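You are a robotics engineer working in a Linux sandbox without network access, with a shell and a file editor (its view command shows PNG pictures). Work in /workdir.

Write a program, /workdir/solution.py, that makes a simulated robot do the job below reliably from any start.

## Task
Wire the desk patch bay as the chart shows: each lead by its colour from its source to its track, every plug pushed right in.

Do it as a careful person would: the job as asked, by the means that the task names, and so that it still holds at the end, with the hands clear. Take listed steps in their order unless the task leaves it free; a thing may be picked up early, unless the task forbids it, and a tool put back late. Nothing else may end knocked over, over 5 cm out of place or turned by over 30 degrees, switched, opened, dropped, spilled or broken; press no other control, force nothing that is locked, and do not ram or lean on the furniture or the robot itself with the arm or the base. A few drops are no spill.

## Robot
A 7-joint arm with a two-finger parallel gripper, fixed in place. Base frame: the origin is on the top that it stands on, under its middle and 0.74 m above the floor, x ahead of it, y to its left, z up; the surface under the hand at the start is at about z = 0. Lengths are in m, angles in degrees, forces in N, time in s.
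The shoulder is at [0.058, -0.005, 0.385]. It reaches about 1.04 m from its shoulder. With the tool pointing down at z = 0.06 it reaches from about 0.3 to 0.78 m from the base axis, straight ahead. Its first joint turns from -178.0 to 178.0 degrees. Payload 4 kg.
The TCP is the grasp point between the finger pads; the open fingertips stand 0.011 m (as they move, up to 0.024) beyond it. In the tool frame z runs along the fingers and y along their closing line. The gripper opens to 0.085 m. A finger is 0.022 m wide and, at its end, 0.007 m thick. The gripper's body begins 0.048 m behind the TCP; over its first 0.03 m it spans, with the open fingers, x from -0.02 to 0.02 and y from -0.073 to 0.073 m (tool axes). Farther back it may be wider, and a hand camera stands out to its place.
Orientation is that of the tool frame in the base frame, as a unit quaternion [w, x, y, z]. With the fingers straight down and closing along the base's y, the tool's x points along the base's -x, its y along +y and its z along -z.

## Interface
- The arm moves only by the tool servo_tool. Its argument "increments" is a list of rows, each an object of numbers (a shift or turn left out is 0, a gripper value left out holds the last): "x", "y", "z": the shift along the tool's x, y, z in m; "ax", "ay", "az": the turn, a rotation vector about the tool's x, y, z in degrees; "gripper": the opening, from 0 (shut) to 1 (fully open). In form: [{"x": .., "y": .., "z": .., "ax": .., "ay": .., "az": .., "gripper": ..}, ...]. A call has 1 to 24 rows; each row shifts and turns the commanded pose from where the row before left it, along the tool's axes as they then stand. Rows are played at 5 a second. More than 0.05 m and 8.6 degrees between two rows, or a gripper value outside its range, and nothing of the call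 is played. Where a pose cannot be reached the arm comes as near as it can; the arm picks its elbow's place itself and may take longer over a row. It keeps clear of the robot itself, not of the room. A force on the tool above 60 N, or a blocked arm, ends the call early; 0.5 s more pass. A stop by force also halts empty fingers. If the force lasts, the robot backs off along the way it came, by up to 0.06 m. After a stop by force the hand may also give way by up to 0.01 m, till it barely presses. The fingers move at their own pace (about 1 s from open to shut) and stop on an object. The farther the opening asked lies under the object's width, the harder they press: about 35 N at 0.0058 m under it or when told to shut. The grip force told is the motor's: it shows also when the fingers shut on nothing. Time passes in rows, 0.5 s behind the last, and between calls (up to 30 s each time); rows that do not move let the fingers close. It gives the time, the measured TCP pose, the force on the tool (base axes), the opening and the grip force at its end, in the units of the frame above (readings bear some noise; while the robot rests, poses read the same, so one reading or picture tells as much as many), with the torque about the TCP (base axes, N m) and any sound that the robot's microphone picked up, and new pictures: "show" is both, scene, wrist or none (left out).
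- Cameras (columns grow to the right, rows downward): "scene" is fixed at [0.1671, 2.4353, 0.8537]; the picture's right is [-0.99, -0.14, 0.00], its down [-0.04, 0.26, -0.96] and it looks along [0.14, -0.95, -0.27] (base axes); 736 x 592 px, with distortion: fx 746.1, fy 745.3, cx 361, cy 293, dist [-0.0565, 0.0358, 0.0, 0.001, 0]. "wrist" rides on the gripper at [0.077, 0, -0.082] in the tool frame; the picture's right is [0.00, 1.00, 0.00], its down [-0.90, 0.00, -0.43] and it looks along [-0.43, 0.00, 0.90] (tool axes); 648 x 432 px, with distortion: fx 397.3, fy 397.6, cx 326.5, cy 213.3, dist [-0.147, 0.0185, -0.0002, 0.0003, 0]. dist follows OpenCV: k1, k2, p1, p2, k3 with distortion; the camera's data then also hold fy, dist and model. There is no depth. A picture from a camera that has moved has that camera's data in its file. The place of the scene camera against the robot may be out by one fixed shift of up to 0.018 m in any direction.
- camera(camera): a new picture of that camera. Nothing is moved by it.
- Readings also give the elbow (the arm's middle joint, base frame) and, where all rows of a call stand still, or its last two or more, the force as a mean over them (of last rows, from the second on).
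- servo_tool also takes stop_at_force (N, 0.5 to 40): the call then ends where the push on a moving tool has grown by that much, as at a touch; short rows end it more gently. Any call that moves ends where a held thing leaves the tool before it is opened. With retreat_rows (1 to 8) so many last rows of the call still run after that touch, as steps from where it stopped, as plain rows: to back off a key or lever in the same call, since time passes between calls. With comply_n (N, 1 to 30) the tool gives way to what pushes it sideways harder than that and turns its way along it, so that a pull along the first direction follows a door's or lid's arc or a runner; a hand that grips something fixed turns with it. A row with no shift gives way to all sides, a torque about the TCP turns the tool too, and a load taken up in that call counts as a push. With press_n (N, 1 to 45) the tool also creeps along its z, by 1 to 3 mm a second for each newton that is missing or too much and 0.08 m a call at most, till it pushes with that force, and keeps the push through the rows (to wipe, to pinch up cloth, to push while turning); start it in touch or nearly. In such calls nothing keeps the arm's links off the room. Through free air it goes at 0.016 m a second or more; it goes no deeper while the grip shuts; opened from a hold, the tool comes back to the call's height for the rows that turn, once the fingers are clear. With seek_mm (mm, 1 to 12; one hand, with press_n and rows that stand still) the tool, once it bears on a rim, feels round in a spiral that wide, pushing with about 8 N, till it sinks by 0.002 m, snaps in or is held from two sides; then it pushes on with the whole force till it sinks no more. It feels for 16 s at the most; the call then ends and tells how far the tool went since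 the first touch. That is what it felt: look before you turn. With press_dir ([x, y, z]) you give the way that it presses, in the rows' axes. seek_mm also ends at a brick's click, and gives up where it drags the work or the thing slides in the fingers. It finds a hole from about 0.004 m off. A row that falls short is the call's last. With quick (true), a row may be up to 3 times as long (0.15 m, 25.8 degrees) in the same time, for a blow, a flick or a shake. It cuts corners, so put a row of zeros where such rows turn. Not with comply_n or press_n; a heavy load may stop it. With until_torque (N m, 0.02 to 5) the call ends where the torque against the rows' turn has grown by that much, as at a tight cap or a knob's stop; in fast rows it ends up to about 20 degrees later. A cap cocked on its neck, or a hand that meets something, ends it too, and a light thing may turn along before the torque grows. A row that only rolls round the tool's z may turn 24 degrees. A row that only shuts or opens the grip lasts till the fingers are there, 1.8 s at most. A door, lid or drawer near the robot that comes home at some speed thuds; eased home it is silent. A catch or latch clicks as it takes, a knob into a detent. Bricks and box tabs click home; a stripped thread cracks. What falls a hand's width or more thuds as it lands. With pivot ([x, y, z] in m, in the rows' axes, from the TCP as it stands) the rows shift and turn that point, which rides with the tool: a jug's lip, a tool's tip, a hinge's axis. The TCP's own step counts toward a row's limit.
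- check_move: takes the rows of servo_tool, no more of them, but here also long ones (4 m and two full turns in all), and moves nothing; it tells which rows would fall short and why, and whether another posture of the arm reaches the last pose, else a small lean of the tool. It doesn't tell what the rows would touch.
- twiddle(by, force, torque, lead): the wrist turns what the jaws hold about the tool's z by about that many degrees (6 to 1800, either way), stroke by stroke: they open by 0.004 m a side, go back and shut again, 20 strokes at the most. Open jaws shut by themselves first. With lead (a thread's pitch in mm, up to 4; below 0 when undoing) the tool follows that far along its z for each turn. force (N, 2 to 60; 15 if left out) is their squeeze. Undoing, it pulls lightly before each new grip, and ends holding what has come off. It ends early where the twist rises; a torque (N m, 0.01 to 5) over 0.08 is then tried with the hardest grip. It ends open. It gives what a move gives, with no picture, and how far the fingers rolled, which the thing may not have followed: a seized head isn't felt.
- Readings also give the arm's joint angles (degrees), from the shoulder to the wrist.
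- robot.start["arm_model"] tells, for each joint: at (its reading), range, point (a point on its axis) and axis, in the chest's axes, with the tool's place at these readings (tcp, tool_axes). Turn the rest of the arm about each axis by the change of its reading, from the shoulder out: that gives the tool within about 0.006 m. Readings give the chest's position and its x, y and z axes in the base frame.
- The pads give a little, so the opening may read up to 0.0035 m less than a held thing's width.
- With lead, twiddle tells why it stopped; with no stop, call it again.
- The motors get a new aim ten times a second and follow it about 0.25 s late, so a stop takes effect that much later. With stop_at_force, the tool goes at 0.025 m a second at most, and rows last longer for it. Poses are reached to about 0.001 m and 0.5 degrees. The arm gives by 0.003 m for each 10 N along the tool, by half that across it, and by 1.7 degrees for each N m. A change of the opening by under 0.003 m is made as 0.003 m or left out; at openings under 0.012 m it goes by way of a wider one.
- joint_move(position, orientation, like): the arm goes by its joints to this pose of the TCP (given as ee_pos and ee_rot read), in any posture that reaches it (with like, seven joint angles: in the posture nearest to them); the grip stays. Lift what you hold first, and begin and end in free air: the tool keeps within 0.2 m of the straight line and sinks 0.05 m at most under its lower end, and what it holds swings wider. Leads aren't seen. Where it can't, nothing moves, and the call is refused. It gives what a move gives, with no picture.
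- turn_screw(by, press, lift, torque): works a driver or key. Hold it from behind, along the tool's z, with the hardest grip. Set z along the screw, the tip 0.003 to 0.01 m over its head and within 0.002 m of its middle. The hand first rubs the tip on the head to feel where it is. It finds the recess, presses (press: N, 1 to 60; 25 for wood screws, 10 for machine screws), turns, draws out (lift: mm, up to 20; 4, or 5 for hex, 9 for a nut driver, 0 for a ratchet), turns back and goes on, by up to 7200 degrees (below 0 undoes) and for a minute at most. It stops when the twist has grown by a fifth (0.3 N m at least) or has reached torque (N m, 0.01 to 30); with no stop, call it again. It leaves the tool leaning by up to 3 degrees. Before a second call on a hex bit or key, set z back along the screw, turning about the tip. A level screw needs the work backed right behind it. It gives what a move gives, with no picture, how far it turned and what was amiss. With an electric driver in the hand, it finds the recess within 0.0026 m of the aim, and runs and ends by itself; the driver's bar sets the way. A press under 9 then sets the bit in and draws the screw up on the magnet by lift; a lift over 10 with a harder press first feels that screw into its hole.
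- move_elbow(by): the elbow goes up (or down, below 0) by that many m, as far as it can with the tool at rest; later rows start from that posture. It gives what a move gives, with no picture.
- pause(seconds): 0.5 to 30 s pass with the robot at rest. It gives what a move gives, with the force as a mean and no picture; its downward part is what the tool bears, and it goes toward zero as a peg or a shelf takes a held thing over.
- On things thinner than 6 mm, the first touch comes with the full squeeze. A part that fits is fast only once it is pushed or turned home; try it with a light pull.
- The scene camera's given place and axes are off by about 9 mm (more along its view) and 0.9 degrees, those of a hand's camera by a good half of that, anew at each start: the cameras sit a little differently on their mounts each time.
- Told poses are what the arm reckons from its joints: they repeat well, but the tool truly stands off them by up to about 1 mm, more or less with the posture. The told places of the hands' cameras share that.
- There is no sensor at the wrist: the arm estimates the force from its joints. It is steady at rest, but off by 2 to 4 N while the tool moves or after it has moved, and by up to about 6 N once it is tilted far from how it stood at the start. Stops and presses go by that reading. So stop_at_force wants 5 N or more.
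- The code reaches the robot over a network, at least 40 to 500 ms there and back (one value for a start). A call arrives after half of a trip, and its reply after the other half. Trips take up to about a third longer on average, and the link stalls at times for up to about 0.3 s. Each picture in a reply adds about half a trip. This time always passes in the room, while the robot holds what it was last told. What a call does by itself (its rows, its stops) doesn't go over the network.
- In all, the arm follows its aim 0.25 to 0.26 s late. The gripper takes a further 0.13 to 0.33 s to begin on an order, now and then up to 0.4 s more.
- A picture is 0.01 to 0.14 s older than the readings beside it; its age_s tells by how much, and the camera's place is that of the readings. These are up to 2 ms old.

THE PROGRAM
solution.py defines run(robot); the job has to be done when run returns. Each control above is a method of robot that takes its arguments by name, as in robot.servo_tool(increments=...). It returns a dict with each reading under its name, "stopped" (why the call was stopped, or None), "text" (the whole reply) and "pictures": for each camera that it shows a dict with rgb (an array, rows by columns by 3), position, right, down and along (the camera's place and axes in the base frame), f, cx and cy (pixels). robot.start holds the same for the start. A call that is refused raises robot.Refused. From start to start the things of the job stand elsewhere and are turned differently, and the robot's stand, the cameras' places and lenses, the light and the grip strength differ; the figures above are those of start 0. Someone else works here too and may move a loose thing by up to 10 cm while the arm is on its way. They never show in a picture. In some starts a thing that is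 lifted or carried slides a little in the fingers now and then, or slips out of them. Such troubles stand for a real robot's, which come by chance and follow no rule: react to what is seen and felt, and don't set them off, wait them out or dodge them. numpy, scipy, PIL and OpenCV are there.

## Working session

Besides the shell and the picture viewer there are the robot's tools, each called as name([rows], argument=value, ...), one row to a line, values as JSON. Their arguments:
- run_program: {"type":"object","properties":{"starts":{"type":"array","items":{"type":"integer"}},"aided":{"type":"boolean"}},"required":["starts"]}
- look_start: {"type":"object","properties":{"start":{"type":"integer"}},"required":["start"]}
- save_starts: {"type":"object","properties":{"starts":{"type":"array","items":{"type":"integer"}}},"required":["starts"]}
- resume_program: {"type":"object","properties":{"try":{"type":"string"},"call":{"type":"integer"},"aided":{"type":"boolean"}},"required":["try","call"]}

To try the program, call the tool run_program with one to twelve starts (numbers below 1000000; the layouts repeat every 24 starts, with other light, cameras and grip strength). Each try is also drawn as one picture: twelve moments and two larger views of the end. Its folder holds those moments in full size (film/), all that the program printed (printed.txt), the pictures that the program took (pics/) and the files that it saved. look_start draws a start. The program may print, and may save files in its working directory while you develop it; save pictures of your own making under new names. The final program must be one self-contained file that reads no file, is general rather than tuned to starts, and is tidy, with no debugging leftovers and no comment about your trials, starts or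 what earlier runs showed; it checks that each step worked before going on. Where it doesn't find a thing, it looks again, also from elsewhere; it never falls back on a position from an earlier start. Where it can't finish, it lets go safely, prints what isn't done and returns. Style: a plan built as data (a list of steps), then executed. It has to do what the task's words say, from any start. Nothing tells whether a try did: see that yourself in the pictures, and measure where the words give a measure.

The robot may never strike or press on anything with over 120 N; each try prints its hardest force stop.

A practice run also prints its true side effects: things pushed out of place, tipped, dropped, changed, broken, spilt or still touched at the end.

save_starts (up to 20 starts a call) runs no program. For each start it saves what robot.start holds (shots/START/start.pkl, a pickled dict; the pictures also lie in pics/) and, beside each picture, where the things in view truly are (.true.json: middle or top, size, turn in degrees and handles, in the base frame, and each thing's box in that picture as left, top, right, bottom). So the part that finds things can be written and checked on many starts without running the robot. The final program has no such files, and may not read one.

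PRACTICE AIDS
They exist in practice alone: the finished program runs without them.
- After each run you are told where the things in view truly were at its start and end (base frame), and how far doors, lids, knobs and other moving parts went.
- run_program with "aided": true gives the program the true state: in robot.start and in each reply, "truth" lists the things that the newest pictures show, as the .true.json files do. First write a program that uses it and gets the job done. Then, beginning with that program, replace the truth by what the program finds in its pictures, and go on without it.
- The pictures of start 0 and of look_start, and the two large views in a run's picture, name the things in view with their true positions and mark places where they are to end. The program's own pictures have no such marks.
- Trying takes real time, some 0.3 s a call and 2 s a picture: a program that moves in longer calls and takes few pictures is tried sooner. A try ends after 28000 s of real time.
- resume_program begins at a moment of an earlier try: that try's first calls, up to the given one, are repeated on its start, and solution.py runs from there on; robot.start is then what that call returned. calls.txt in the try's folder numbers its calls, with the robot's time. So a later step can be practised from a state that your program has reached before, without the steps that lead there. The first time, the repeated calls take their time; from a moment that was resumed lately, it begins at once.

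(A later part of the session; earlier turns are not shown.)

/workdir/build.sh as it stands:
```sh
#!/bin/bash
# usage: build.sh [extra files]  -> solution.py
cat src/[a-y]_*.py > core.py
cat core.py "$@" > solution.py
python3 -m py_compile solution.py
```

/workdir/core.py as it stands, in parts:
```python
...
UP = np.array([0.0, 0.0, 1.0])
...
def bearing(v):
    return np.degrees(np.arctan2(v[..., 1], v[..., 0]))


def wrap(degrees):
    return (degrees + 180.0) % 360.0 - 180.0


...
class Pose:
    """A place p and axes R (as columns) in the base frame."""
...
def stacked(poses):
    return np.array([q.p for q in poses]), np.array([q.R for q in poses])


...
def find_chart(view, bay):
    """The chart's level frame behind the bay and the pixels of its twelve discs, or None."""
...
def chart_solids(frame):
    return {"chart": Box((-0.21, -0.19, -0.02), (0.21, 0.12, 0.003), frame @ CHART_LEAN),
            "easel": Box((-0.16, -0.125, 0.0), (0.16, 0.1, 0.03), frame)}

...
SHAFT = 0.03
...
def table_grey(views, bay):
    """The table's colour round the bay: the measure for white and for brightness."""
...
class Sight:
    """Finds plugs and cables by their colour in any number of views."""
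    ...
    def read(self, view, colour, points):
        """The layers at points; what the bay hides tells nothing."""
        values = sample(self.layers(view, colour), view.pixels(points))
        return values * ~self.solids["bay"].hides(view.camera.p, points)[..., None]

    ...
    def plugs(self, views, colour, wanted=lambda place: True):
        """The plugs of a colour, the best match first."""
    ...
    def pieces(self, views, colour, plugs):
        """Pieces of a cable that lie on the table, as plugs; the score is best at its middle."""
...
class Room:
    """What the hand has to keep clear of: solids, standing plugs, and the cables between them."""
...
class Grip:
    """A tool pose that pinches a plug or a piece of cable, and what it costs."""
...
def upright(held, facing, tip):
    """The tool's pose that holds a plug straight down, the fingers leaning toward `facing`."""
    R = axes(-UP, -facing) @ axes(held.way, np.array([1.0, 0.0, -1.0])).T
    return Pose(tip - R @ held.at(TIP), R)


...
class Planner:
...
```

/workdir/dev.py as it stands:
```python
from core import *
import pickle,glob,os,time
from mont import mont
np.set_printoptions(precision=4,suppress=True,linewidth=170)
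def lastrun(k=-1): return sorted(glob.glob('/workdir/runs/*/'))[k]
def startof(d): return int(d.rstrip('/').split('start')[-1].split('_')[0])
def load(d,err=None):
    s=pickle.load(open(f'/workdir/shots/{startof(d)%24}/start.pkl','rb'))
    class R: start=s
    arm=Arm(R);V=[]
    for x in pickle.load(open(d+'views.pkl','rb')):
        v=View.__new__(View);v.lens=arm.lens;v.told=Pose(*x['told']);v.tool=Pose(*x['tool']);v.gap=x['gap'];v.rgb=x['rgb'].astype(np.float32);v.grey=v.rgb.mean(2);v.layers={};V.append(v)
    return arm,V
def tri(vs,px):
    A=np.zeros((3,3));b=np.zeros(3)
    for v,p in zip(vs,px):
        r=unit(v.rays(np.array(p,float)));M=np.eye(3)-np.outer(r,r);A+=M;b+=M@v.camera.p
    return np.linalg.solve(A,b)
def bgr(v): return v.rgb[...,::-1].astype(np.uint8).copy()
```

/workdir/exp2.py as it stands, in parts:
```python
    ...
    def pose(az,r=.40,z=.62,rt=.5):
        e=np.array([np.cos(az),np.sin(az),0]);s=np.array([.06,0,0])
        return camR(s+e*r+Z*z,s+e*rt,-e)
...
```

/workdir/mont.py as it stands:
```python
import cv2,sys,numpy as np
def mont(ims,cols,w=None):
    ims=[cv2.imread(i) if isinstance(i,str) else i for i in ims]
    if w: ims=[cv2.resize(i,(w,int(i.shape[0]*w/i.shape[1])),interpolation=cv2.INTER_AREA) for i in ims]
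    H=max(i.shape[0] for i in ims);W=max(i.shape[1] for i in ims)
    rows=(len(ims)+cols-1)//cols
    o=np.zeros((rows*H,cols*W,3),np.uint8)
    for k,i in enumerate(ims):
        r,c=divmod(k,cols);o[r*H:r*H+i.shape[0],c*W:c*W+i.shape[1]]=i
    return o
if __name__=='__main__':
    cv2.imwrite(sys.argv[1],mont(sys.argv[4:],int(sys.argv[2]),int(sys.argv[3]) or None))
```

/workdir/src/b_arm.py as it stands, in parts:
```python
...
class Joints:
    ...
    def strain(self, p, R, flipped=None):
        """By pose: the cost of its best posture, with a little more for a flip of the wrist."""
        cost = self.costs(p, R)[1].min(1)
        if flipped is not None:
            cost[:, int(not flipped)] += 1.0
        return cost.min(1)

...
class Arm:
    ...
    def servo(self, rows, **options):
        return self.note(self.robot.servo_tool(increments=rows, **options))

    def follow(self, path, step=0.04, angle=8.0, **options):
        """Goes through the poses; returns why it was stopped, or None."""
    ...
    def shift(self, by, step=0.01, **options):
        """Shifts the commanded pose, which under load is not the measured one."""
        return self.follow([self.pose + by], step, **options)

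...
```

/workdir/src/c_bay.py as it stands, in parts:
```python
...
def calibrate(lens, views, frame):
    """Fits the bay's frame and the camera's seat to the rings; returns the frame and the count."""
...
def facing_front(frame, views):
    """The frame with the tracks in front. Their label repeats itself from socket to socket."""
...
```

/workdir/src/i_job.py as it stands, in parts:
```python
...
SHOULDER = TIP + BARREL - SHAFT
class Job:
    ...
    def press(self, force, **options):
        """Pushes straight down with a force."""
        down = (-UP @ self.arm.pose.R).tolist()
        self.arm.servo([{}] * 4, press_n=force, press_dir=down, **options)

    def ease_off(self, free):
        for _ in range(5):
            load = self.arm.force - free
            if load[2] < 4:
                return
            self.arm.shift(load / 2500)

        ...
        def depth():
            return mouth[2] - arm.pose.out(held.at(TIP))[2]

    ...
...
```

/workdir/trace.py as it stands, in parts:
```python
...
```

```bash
            raise Halted(f"the {colour} plug did not find its socket")
        self.press(18)
        self.ease_off(free)
        self.room.pegs[socket] = mouth + UP * np.array([[0.005], [0.018], [0.03], [0.043]])
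        self.push_home(socket, facing, held)

    def push_home(self, socket, facing, held):
        """Pushes a standing plug down by its shoulder, with the fingers round its boot."""
        arm, mouth = self.arm, self.bay.out(SOCKETS[socket])
        R = upright(held, facing, mouth).R
        corner = np.array([PAD_HALF, 0.0, PAD_END])
        above = Pose(mouth + UP * (SHOULDER + 0.02) + facing * 0.001 - R @ corner, R)
        arm.open_to(RELEASE)
        arm.move([arm.pose + UP * 0.01, above])
        arm.move([above])
        arm.open_to(PUSH_GAP)
        free = arm.force
        for force in (30, 44):
            self.press(force)
            proud = arm.pose.out(corner)[2] - mouth[2] - SHOULDER
            if proud < 0.001:
                break
        self.ease_off(free)
        arm.shift(UP * 0.006)
        self.let_go()
        if abs(proud + 0.002) > 0.003:
            raise Halted("the plug did not go home")


def run(robot):
    job = Job(robot)
    for step in (job.find_the_bay, job.read_the_chart, job.measure_the_bay, job.survey_the_table):
        step()
    side = np.sign(job.bay.into(job.arm.joints.shoulder)[0])
    for colour in sorted(job.wiring, key=lambda colour: side * job.wiring[colour][SOURCE]):
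        job.first_end(colour)
        job.second_end(colour)
E
cat >> src/c_bay.py <<'E'


def bay_solids(frame):
    """The bay itself, the wall behind it, and the back of the desk, where other things stand."""
    return {"bay": Box((-0.153, -0.069, -BAY_HEIGHT), (0.153, 0.069, 0.0), frame),
            "wall": Box((-2.0, 0.42, -1.0), (2.0, 1.0, 2.0), frame),
            "back": Box((-2.0, 0.28, -1.0), (2.0, 1.0, 0.06), frame)}
E
sed -i '/self.room.solids\["unknown"\]/d' src/i_job.py
cat > trace.py <<'E'

# ---- development tracing
import pickle,time,traceback,functools
LOG=open('log.txt','w')
np.set_printoptions(precision=4,suppress=True,linewidth=170)
STATE={'t':0,'calls':0,'truth':[]}
def log(*a): print('%6.1f #%d'%(STATE['t'],STATE['calls']),*a,file=LOG,flush=True)
VIEWS=[]
def short(x):
    if isinstance(x,Plug): return 'Plug(%s %s %.2f)'%(np.round(x.middle,4),np.round(x.way,2),x.score)
    if isinstance(x,Grip): return 'Grip(a%d c%.1f %s)'%(x.angle,x.cost,short(x.plug))
    if isinstance(x,Pose): return 'Pose(%s z%s)'%(np.round(x.p,3),np.round(x.R[:,2],2))
    if isinstance(x,View): return 'V%d'%VIEWS.index(x)
    if isinstance(x,(list,tuple)): return '['+', '.join(short(y) for y in x[:3])+(' ..%d'%len(x) if len(x)>3 else '')+']'
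    if isinstance(x,np.ndarray): return str(np.round(x,3))
    if isinstance(x,float): return '%.4g'%x
    return str(x)[:80]
def hook(cls,name,after=None,before=True):
    f=getattr(cls,name)
    @functools.wraps(f)
    def g(self,*a,**k):
        if before: log('>',name,*map(short,a),k or '')
        t=time.process_time()
        try: r=f(self,*a,**k)
        except Halted as e: log('!',name,e);raise
        if after: after(self,r,a,time.process_time()-t)
        return r
    setattr(cls,name,g)
def pdir(t):
    s=np.sin(np.radians(t['tilt']));return heading(np.float64(t['yaw']-90))*s-UP*np.cos(np.radians(t['tilt']))
def err(p,colour):
    T=[t for t in STATE['truth'] if t['name']==colour+' plug']
    if not T: return ''
    t=min(T,key=lambda t:np.linalg.norm(p.at(.012)-t['centre']))
    return 'err %s tilt %d/%d'%(np.round((p.at(.012)-t['centre'])*1000,1),between(p.way,-UP),t['tilt'])
class Spy:
    def __init__(s,r): s.r=r;s.Refused=r.Refused;s.start=r.start
    def __getattr__(s,n):
        f=getattr(s.r,n)
        def g(**k):
            STATE['calls']+=1
            r=f(**k)
            STATE['t']=r.get('time_s',STATE['t']);STATE['reply']=r
            if r.get('truth'): STATE['truth']=r['truth']
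            if r.get('stopped'): log('STOP',r['stopped'])
            if r.get('sound'): log('SOUND',r['sound'])
            if n=='check_move' and 'every row is in reach' not in r['text']: log('check:',r['text'][:110].replace('\n',' '))
            if n=='joint_move': log('joint_move',r['joint angles'])
            return r
        return g
def _look(self,v,a,t): VIEWS.append(v);log('view',len(VIEWS)-1,np.round(v.camera.p,2))
hook(Arm,'look',_look,False)
for n in ('first_end','second_end','fetch','take','insert','push_home','find_the_bay','read_the_chart','survey_the_table'): hook(Job,n)
hook(Job,'measure_the_bay',lambda s,r,a,t:log('bay',s.bay.p,bearing(s.bay.R[:,0]),s.arm.lens.mount.p,s.wiring))
hook(Job,'press',lambda s,r,a,t:log('pressed',a,s.arm.pose.p,s.arm.force,s.arm.gap),False)
hook(Job,'pinch',lambda s,r,a,t:log('pinched',np.round((s.arm.pose.p-a[0].pose.p)*1000,1),s.arm.force,s.arm.gap,s.arm.angles),False)
hook(Sight,'plugs',lambda s,r,a,t:log('plugs',a[1],[short(p)+err(p,a[1]) for p in r]),False)
hook(Sight,'in_hand',lambda s,r,a,t:log('in hand',short(a[2]),short(r),err(r.moved(a[0].tool),a[1])),False)
hook(Room,'travel',lambda s,r,a,t:r or log('travel failed',short(a[0])),False)
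hook(Planner,'rests',lambda s,r,a,t:log('rests',[(round(c,1),round(wrap(bearing(p.way)-bearing(-s.back)))) for c,p in r],'%.1fs'%t),False)
hook(Planner,'lanes',lambda s,r,a,t:log('lanes',short(r),'%.1fs'%t),False)
hook(Planner,'cable_grips',lambda s,r,a,t:log('cable grips',len(a[0]),short(r),'%.1fs'%t),False)
_run=run
def run(robot):
    try: _run(Spy(robot))
    except Exception: log(traceback.format_exc()[-900:])
    finally:
        pickle.dump([dict(told=(v.told.p,v.told.R),tool=(v.tool.p,v.tool.R),gap=v.gap,rgb=v.rgb.astype(np.uint8)) for v in VIEWS],open('views.pkl','wb'))
E
./build.sh trace.py
```

```text
(no output)
```

run_program(starts=[1], aided=true)

```text
start 1: the program ran to its end; ended at 125 s after 78 calls; force stops 0; side effects: none; picture: runs/017_start1/film.png
truly, at the start (base frame, m): red patch lead middle [0.409, 0.105, 0.003]; red plug middle [0.307, 0.046, 0.006], turned -49.0 degrees; red plug middle [0.336, 0.012, 0.006], turned -49.0 degrees; yellow patch lead middle [0.679, -0.316, 0.003]; yellow plug middle [0.565, -0.319, 0.006], turned -44.0 degrees; yellow plug middle [0.598, -0.35, 0.006], turned -44.0 degrees; green patch lead middle [0.368, 0.213, 0.003]; green plug middle [0.252, 0.19, 0.006], turned -67.0 degrees; green plug middle [0.269, 0.148, 0.006], turned -68.0 degrees; blue patch lead middle [0.818, -0.509, 0.003]; blue plug middle [0.701, -0.523, 0.006], turned -73.0 degrees; blue plug middle [0.714, -0.565, 0.006], turned -73.0 degrees; white patch lead middle [0.932, -0.267, 0.003]; white plug middle [0.824, -0.314, 0.006], turned -55.0 degrees; white plug middle [0.849, -0.351, 0.006], turned -55.0 degrees; orange patch lead middle [0.384, -0.049, 0.003]
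truly, at the end (base frame, m): red patch lead middle [0.409, 0.105, 0.003]; red plug middle [0.307, 0.046, 0.006], turned -49.0 degrees; red plug middle [0.336, 0.012, 0.006], turned -49.0 degrees; yellow patch lead middle [0.679, -0.316, 0.003]; yellow plug middle [0.565, -0.319, 0.006], turned -44.0 degrees; yellow plug middle [0.598, -0.35, 0.006], turned -44.0 degrees; green patch lead middle [0.368, 0.213, 0.003]; green plug middle [0.252, 0.19, 0.006], turned -67.0 degrees; green plug middle [0.269, 0.148, 0.006], turned -68.0 degrees; blue patch lead middle [0.818, -0.509, 0.003]; blue plug middle [0.701, -0.523, 0.006], turned -73.0 degrees; blue plug middle [0.714, -0.565, 0.006], turned -73.0 degrees; white patch lead middle [0.932, -0.267, 0.003]; white plug middle [0.824, -0.314, 0.006], turned -55.0 degrees; white plug middle [0.849, -0.351, 0.006], turned -55.0 degrees; orange patch lead middle [0.5, -0.211, 0.087]
```

```bash
cd /workdir && cut -c1-260 $(ls -d runs/*/log.txt | tail -1) | grep -v ' view '
```

```text
   0.0 #0 > find_the_bay 
   8.5 #4 > read_the_chart 
  15.8 #10 > measure_the_bay 
  43.9 #28 bay [ 0.5869 -0.1473  0.045 ] -44.728675926241 [ 0.0763  0.0048 -0.0791] {'red': [2, 0], 'orange': [3, 5], 'yellow': [0, 1], 'green': [4, 2], 'blue': [1, 3], 'white': [5, 4]}
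  43.9 #28 > survey_the_table 
  55.8 #37 plugs red ['Plug([0.3461 0.0226 0.0065] [-0.74 -0.68  0.  ] 0.88)err [1.3 2.5 0.5] tilt 90/90', 'Plug([0.3166 0.0564 0.0065] [-0.74 -0.67  0.  ] 0.78)err [0.7 2.4 0.5] tilt 90/90']
  55.8 #37 plugs orange ['Plug([ 0.3091 -0.1214  0.0065] [-0.55 -0.84  0.  ] 0.83)', 'Plug([ 0.3466 -0.1461  0.0065] [-0.56 -0.83  0.  ] 0.81)']
  55.8 #37 plugs yellow ['Plug([ 0.6071 -0.3404  0.0065] [-0.7  -0.72  0.  ] 0.71)err [0.7 1.  0.5] tilt 90/90', 'Plug([ 0.5746 -0.3094  0.0065] [-0.7  -0.71  0.  ] 0.57)err [1.1 1.  0.5] tilt 90/90']
  55.8 #37 plugs green ['Plug([0.2811 0.1547 0.0065] [-0.92 -0.4   0.  ] 0.80)err [1.1 1.9 0.5] tilt 90/90', 'Plug([0.2637 0.196  0.0065] [-0.92 -0.39  0.  ] 0.80)err [0.6 1.3 0.5] tilt 90/90']
  55.8 #37 plugs blue ['Plug([ 0.7275 -0.5609  0.0065] [-0.95 -0.32  0.  ] 0.78)err [2.1 0.3 0.5] tilt 90/90', 'Plug([ 0.7147 -0.5178  0.0065] [-0.95 -0.31  0.  ] 0.70)err [2.3 1.5 0.5] tilt 90/90']
  55.8 #37 plugs white ['Plug([ 0.8354 -0.3049  0.0065] [-0.81 -0.58  0.  ] 0.81)err [1.6 2.1 0.5] tilt 90/90', 'Plug([ 0.8612 -0.342   0.0065] [-0.82 -0.58  0.  ] 0.80)err [2.4 2.1 0.5] tilt 90/90']
  55.8 #37 > first_end orange 
  64.3 #43 plugs orange ['Plug([ 0.3455 -0.1469  0.0065] [-0.55 -0.83  0.  ] 0.89)', 'Plug([ 0.3079 -0.1222  0.0065] [-0.55 -0.84  0.  ] 0.88)']
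  64.3 #43 rests [(np.float64(2.3), 20), (np.float64(2.4), 10), (np.float64(2.6), 0), (np.float64(2.8), -10), (np.float64(2.9), 30), (np.float64(3.0), -20), (np.float64(3.3), -30), (np.float64(4.3), -40), (np.float64(5.2), 60)] 0.8s
  64.3 #43 > take orange Grip(a45 c0.4 Plug([ 0.3079 -0.1222  0.0065] [-0.55 -0.84  0.  ] 0.88)) [V12, V13] [Pose([ 0.316 -0.11   0.086] z[-0.39 -0.59 -0.71])] 
  77.0 #50 pinched [0.4 0.1 0. ] [ 0.29 -1.58 -0.36] 0.0128 [-26.2  87.7 -55.5 112.9  79.8  97.5 152.8]
  78.2 #52 check: would fall short: row 1, 2 (row 1: joint 6, 7 at its end (1 is at the shoulder); short by 0.08 m and 0.0 degre
  78.2 #53 check: would fall short: row 1, 2, 3, 4, 5, 6, 7, 8, 9, 10, 11, 12, 13, 14, 15, 16 (row 1: joint 6, 7 at its end (1 i
  89.0 #55 joint_move [-6.4, 29.4, 28.5, 49.8, 31.7, 104.0, 95.2]
 101.0 #60 > insert orange Plug([-0.0035  0.0003  0.0247] [0.7  0.   0.71] 0.92) [0, 3] [-0.57  -0.822  0.   ] 
 101.8 #61 in hand Plug([-0.0035  0.0003  0.0247] [0.7  0.   0.71] 0.92) Plug([-0.0035  0.0003  0.0247] [0.7  0.   0.71] 0.92) 
 105.1 #64 STOP stopped in row 4: the force on the tool changed by as much as was asked; the commanded pose now lies on the row's line, as far along as the tool got
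 108.6 #65 STOP stopped in row 4: it sank and bears again, or is held from two sides; the commanded pose is now the measured one
 108.6 #65 pressed (10,) [ 0.5931 -0.1714  0.0902] [-1.09 -1.61  5.07] 0.0128
 110.0 #66 pressed (18,) [ 0.5938 -0.1716  0.0888] [-4.1   0.55 13.77] 0.0128
 111.7 #68 > push_home [0, 3] [-0.57  -0.822  0.   ] Plug([-0.0035  0.0003  0.0247] [0.7  0.   0.71] 0.92) 
 117.4 #73 pressed (30,) [ 0.588  -0.1802  0.1072] [-0.86 -0.96  7.66] 0.0084
 119.4 #74 pressed (44,) [ 0.5883 -0.1799  0.1022] [-7.63  3.51 33.63] 0.0077
 121.0 #75 STOP stopped in row 2: the held thing left the tool; the commanded pose is now the measured one
 124.5 #78 ur)
    ~~~~~~~~~~~~~^^^^^^^^
  File "solution.py", line 1489, in g
    try: r=f(self,*a,**k)
           ~^^^^^^^^^^^^^
  File "solution.py", line 1381, in first_end
    return self.insert(colour, held, track, facing)
           ~~~~~~~~~~~^^^^^^^^^^^^^^^^^^^^^^^^^^^^^
  File "solution.py", line 1489, in g
    try: r=f(self,*a,**k)
           ~^^^^^^^^^^^^^
  File "solution.py", line 1433, in insert
    self.push_home(socket, facing, held)
    ~~~~~~~~~~~~~~^^^^^^^^^^^^^^^^^^^^^^
  File "solution.py", line 1489, in g
    try: r=f(self,*a,**k)
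           ~^^^^^^^^^^^^^
  File "solution.py", line 1453, in push_home
    self.let_go()
    ~~~~~~~~~~~^^
  File "solution.py", line 1332, in let_go
    arm.follow([arm.pose + UP * 0.06 - 0.04 * arm.pose.R[:, 2]], 0.025)
                ~~~~~~~~~~~~~~~~~~~~~^~~~~~~~~~~~~~~~~~~~~~~~~
TypeError: unsupported operand type(s) for -: 'Pose' and 'float'
```

```bash
cd /workdir && python3 - <<'E'
p='/workdir/src/i_job.py';s=open(p).read()
s=s.replace("arm.follow([arm.pose + UP * 0.06 - 0.04 * arm.pose.R[:, 2]], 0.025)","arm.shift(UP * 0.06 - 0.04 * arm.pose.R[:, 2], 0.025)")
s=s.replace("self.arm.servo([{}] * 4, press_n=force","self.arm.servo([{}] * 10, press_n=force")
s=s.replace('''        self.press(18)
        self.ease_off(free)
''','''        self.press(18)
        proud = SHAFT - depth()
        self.ease_off(free)
''')
s=s.replace("self.push_home(socket, facing, held)\n","self.push_home(socket, upright(held, facing, mouth).R, proud)\n")
s=s.replace("def push_home(self, socket, facing, held):","def push_home(self, socket, R, proud):")
s=s.replace('''        R = upright(held, facing, mouth).R
        corner''','''        corner''')
s=s.replace("above = Pose(mouth + UP * (SHOULDER + 0.02) + facing * 0.001 - R @ corner, R)","above = Pose(mouth + UP * (SHOULDER + max(proud, 0.011) + 0.006) - R @ corner, R)")
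open(p,'w').write(s)
p='/workdir/trace.py';s=open(p).read()
s=s.replace("(round(c,1),round(","(round(float(c),1),round(").replace("format_exc()[-900:]","format_exc()[-300:]")
s=s.replace("if r.get('stopped'): log('STOP',r['stopped'])","if r.get('stopped'): log('STOP',r['stopped'][:70],r['ee_pos'],r['wrist_force'])")
open(p,'w').write(s)
E
./build.sh trace.py
cat > lg.sh <<'E'
#!/bin/bash
# usage: lg.sh [start] -> condensed log of the last run of that start
f=$(ls -d runs/*_start${1:-*}/log.txt | tail -1); echo $f
grep -v ' view ' $f | awk '/survey_the_table/{s=1} /first_end/{s=0} !s' | cut -c1-${W:-200}
E
chmod +x lg.sh
```

```text
(no output)
```

run_program(starts=[1], aided=true)

```text
start 1: the program ran to its end; ended at 185 s after 124 calls; force stops 0; side effects: none; picture: runs/018_start1/film.png
truly, at the start (base frame, m): red patch lead middle [0.409, 0.105, 0.003]; red plug middle [0.307, 0.046, 0.006], turned -49.0 degrees; red plug middle [0.336, 0.012, 0.006], turned -49.0 degrees; yellow patch lead middle [0.679, -0.316, 0.003]; yellow plug middle [0.565, -0.319, 0.006], turned -44.0 degrees; yellow plug middle [0.598, -0.35, 0.006], turned -44.0 degrees; green patch lead middle [0.368, 0.213, 0.003]; green plug middle [0.252, 0.19, 0.006], turned -67.0 degrees; green plug middle [0.269, 0.148, 0.006], turned -68.0 degrees; blue patch lead middle [0.818, -0.509, 0.003]; blue plug middle [0.701, -0.523, 0.006], turned -73.0 degrees; blue plug middle [0.714, -0.565, 0.006], turned -73.0 degrees; white patch lead middle [0.932, -0.267, 0.003]; white plug middle [0.824, -0.314, 0.006], turned -55.0 degrees; white plug middle [0.849, -0.351, 0.006], turned -55.0 degrees; orange patch lead middle [0.384, -0.049, 0.003]
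truly, at the end (base frame, m): red patch lead middle [0.409, 0.105, 0.003]; red plug middle [0.307, 0.046, 0.006], turned -49.0 degrees; red plug middle [0.336, 0.012, 0.006], turned -49.0 degrees; yellow patch lead middle [0.679, -0.316, 0.003]; yellow plug middle [0.565, -0.319, 0.006], turned -44.0 degrees; yellow plug middle [0.598, -0.35, 0.006], turned -44.0 degrees; green patch lead middle [0.368, 0.213, 0.003]; green plug middle [0.252, 0.19, 0.006], turned -67.0 degrees; green plug middle [0.269, 0.148, 0.006], turned -68.0 degrees; blue patch lead middle [0.818, -0.509, 0.003]; blue plug middle [0.701, -0.523, 0.006], turned -73.0 degrees; blue plug middle [0.714, -0.565, 0.006], turned -73.0 degrees; white patch lead middle [0.932, -0.267, 0.003]; white plug middle [0.824, -0.314, 0.006], turned -55.0 degrees; white plug middle [0.849, -0.351, 0.006], turned -55.0 degrees; orange patch lead middle [0.672, -0.214, 0.106]
```

```bash
cd /workdir && ./lg.sh | tail -n +12
```

```text
  78.3 #53 check: would fall short: row 1, 2, 3, 4, 5, 6, 7, 8, 9, 10, 11, 12, 13, 14, 15, 16 (row 1: joint 6, 7 at its end (1 i
  89.1 #55 joint_move [-5.6, 29.6, 29.6, 50.2, 31.9, 103.6, 95.4]
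 101.1 #60 > insert orange Plug([-0.0028  0.0003  0.0244] [0.71 0.01 0.71] 0.91) [0, 3] [-0.569 -0.822  0.   ] 
 102.0 #61 in hand Plug([-0.0028  0.0003  0.0244] [0.71 0.01 0.71] 0.91) Plug([-0.0028  0.0003  0.0244] [0.71 0.01 0.71] 0.91) 
 107.9 #65 pressed (18,) [ 0.593  -0.1717  0.0852] [-1.31 -2.75 10.61] 0.0128
 109.6 #67 > push_home [0, 3] [[ 0.397  0.822 -0.407]
 [ 0.582 -0.569 -0.58 ]
 [-0.709 -0.007 -0.705]] 0.006378 
 116.5 #72 pressed (30,) [ 0.5889 -0.1793  0.102 ] [-3.33  0.01 18.4 ] 0.0088
 124.5 #80 > second_end orange 
 130.9 #86 plugs orange ['Plug([ 0.4777 -0.3048  0.0096] [-0.25 -0.96 -0.12] 0.86)', 'Plug([ 0.4903 -0.2348  0.0421] [-0.44 -0.28 -0.85] 0.52)']
 130.9 #86 > take orange Grip(a50 c0.0 Plug([ 0.4777 -0.3048  0.0096] [-0.25 -0.96 -0.12] 0.86)) [V16, V17] [Pose([ 0.491 -0.284  0.078] z[-0.14 -0.53 -0.84]), Pose([ 0.521 -0.252  0.08 ] z[ 0.08 -0.2
 130.9 #87 check: would fall short: row 6, 7, 8, 9, 10, 11, 12, 13, 14, 15, 16 (row 6: joint 7 at its end (1 is at the shoulder)
 144.8 #95 pinched [ 0.4  0.7 -0.3] [ 0.22 -0.6   0.11] 0.0128 [ 13.9  73.6  50.3  98.7 -37.5  26.6 -62.7]
 151.1 #97 > insert orange Plug([-0.0007  0.0002  0.0216] [0.76 0.   0.64] 0.90) [1, 5] [0.703 0.711 0.   ] 
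 151.9 #98 in hand Plug([-0.0007  0.0002  0.0216] [0.76 0.   0.64] 0.90) Plug([-0.0007  0.0002  0.0216] [0.76 0.   0.64] 0.90) 
 157.9 #102 pressed (18,) [ 0.6829 -0.2231  0.0905] [-6.58  3.28 13.28] 0.0128
 159.6 #104 > push_home [1, 5] [[-0.453 -0.711  0.538]
 [-0.458  0.703  0.544]
 [-0.765 -0.    -0.644]] 0.0135 
 167.5 #109 pressed (30,) [ 0.6886 -0.2175  0.1011] [-7.49  4.79 20.13] 0.0084
 177.2 #118 > first_end white 
 184.7 #124 plugs white ['Plug([ 0.8586 -0.3408  0.0117] [-0.83 -0.55  0.05] 0.86)err [-0.4  3.6  6.2] tilt 92/90', 'Plug([ 0.8332 -0.3042  0.0114] [-0.83 -0.55  0.04] 0.78)err [-0.8  3.2  5.9] tilt 9
 184.7 #124 rests [(4.9, 30), (4.9, 20), (5.0, 10), (5.1, 0), (5.6, 40), (6.0, -10)] 0.7s
 184.7 #124 > fetch white [Plug([ 0.8586 -0.3408  0.0117] [-0.83 -0.55  0.05] 0.86), Plug([ 0.8332 -0.3042  0.0114] [-0.83 -0.55  0.04] 0.78)] [V20, V21] [0, 5] 
 184.7 #124 lanes [[0.205, [ 0.291 -0.305  0.   ], [ 0.707 -0.707  0.   ]], [0.205, [ 0.326 -0.34   0.   ], [ 0.707 -0.707  0.   ]], [0.205, [ 0.362 -0.375  0.   ], [ 0.707 -0.707  0.   ]] ..59] 5.6s
 184.7 #124 cable grips 25 [] 0.0s
 184.7 #124 ! fetch the white lead can't be reached
 184.7 #124 ! first_end the white lead can't be reached
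 184.7 #124 s, views, track)
    ~~~~~~~~~~^^^^^^^^^^^^^^^^^^^^^^^^^^^^^
  File "solution.py", line 1489, in g
    try: r=f(self,*a,**k)
           ~^^^^^^^^^^^^^
  File "solution.py", line 1343, in fetch
    raise Halted(f"the {colour} lead can't be reached")
<run_path>.Halted: the white lead can't be reached
```

```bash
cd /workdir && ls src && cat >> dev.py <<'E'
def world(d,first=3):
    """rebuilds calibration, sight, planner from a run's views"""
    arm,V=load(d)
    import re
    L=open(d+'log.txt').read()
    idx=lambda name:int(re.search(r'view (\d+)',L[L.index('> '+name):]).group(1))
    a,b=idx('measure_the_bay'),idx('survey_the_table')
    fr=[f for f in map(find_bay,V[:a]) if f][0]
    fr=facing_front(calibrate(arm.lens,V[:a],fr)[0],V[:a])
    ch=find_chart(V[a-1],fr);grey=table_grey(V[:a],fr)
    fr,n=calibrate(arm.lens,V[a:b],fr)
    room=Room(arm);room.solids.update(chart_solids(ch[0]),**bay_solids(fr))
    sight=Sight(fr,room.solids,grey)
    return arm,V,room,sight,Planner(room,sight,V)
E
cat > t7.py <<'E'
from dev import *
arm,V,room,sight,pl=world('/workdir/runs/018_start1/')
P=sight.plugs(V[20:22],'white');pc=sight.pieces(V[20:22],'white',P)
for q in pc:
    r=q.middle-arm.joints.shoulder
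    G=[Grip(q,UP,a,.0025,f).pose for a in (25,30,40,140,150,155) for f in (0,1)];p,R=stacked(G)
    print(q.middle,round(wrap(bearing(q.way)-bearing(r))),round(q.score,2),np.round(arm.joints.strain(p,R)).astype(int))
cv2.imwrite('v/m1.png',mont([bgr(V[i]) for i in (14,15,16,17,18,19,20,21)],4,480))
E
python3 t7.py
```

```text
a_geom.py
b_arm.py
c_bay.py
d_chart.py
e_sight.py
g_room.py
h_plan.py
i_job.py
[ 0.675  -0.5323  0.0025] 61 1.0 [203 203 202 202 202 202 227 227 233 233 236 236]
[ 0.6879 -0.528   0.0025] 58 1.0 [202 202 202 202 202 202 230 230 237 237 240 240]
[ 0.8995 -0.3141  0.0025] 55 0.22 [205 205 205 205 205 205 247 247 255 255 259 259]
[ 0.91   -0.3069  0.0025] 54 0.32 [205 205 205 205 205 205 248 248 257 257 261 261]
[ 0.921  -0.2997  0.0025] 51 0.43 [205 205 205 205 205 205 253 253 262 262 266 266]
[ 0.9319 -0.2932  0.0025] 49 0.53 [205 205 205 205 205 205 256 256 265 266 270 270]
[ 0.9433 -0.2871  0.0025] 44 0.64 [204 204 204 204 204 204 262 262 272 272 277 277]
[ 0.9553 -0.282   0.0025] 39 0.74 [203 203 203 203 204 204 268 268 279 279 285 285]
[ 0.9676 -0.2762  0.0025] 46 0.85 [206 206 206 206 206 206 265 265 276 276 281 281]
[ 0.8731 -0.2768  0.0025] 57 0.21 [204 204 204 204 203 203 237 237 245 245 248 248]
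[ 0.978  -0.2698  0.0025] 51 0.96 [208 208 208 208 208 208 263 264 273 273 278 278]
[ 0.8827 -0.2691  0.0025] 57 0.31 [204 204 204 204 204 204 239 239 246 246 250 250]
[ 0.9868 -0.2621  0.0025] 64 1.0 [215 215 215 215 214 214 254 254 262 262 266 266]
[ 0.8927 -0.2614  0.0025] 54 0.41 [204 204 204 204 203 203 242 242 250 250 254 254]
[ 0.9024 -0.2537  0.0025] 58 0.51 [205 205 205 205 205 205 241 241 248 248 252 252]
[ 0.993  -0.2515  0.0025] -95 1.0 [243 243 240 240 236 236 229 229 232 232 233 233]
[ 0.912  -0.2457  0.0025] 55 0.62 [205 205 205 205 205 205 244 244 252 252 256 256]
[ 0.9951 -0.2401  0.0025] -77 1.0 [226 226 224 224 223 223 243 243 249 249 252 252]
[ 0.9223 -0.2379  0.0025] 51 0.72 [204 204 204 204 204 204 248 248 257 257 262 262]
[ 0.933  -0.2307  0.0025] 47 0.83 [203 203 203 203 203 203 253 254 263 263 268 268]
[ 0.9927 -0.2281  0.0025] -55 1.0 [210 210 210 210 210 210 261 261 271 271 275 275]
[ 0.9437 -0.2242  0.0025] 45 0.93 [203 203 203 203 204 204 257 257 267 267 272 272]
[ 0.9547 -0.2179  0.0025] 43 1.0 [203 203 203 203 204 204 260 260 270 271 275 276]
[ 0.9855 -0.2181  0.0025] 155 1.0 [299 299 292 292 279 279 202 202 101 101   1   1]
[ 0.9664 -0.2133  0.0025] 26 1.0 [  0   0   0   0 101 101 273 274 286 286 292 292]
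```

View /workdir/v/m1.png

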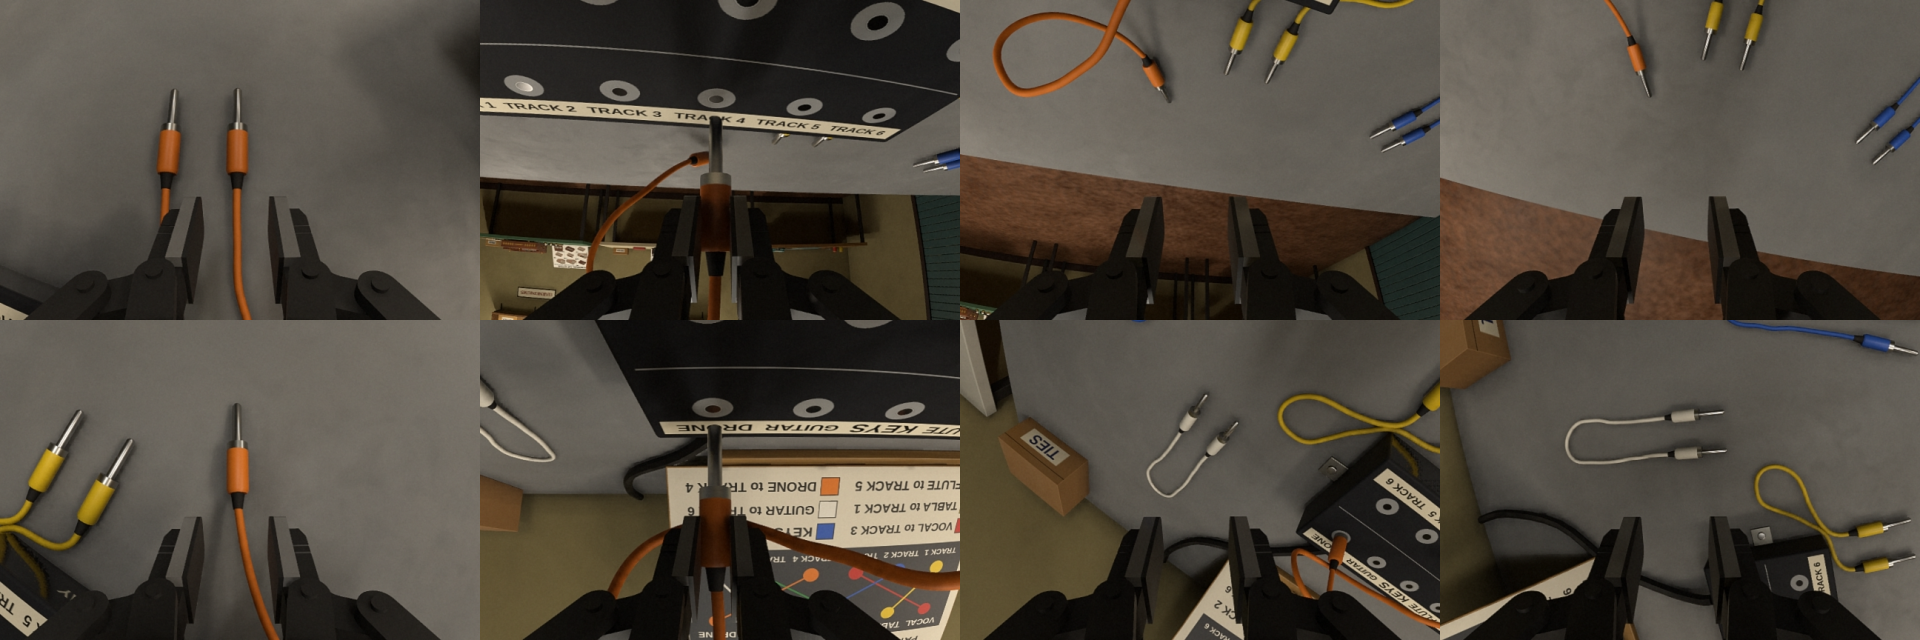

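```bash
cd /workdir && ls runs/018_start1/film; python3 -c "
import cv2
i=cv2.imread('runs/018_start1/film.png');print(i.shape)"
```

```text
00_0s.png
01_13s.png
02_30s.png
03_43s.png
04_61s.png
05_72s.png
06_94s.png
07_105s.png
08_124s.png
09_139s.png
10_167s.png
11_185s.png
(1000, 1280, 3)
```

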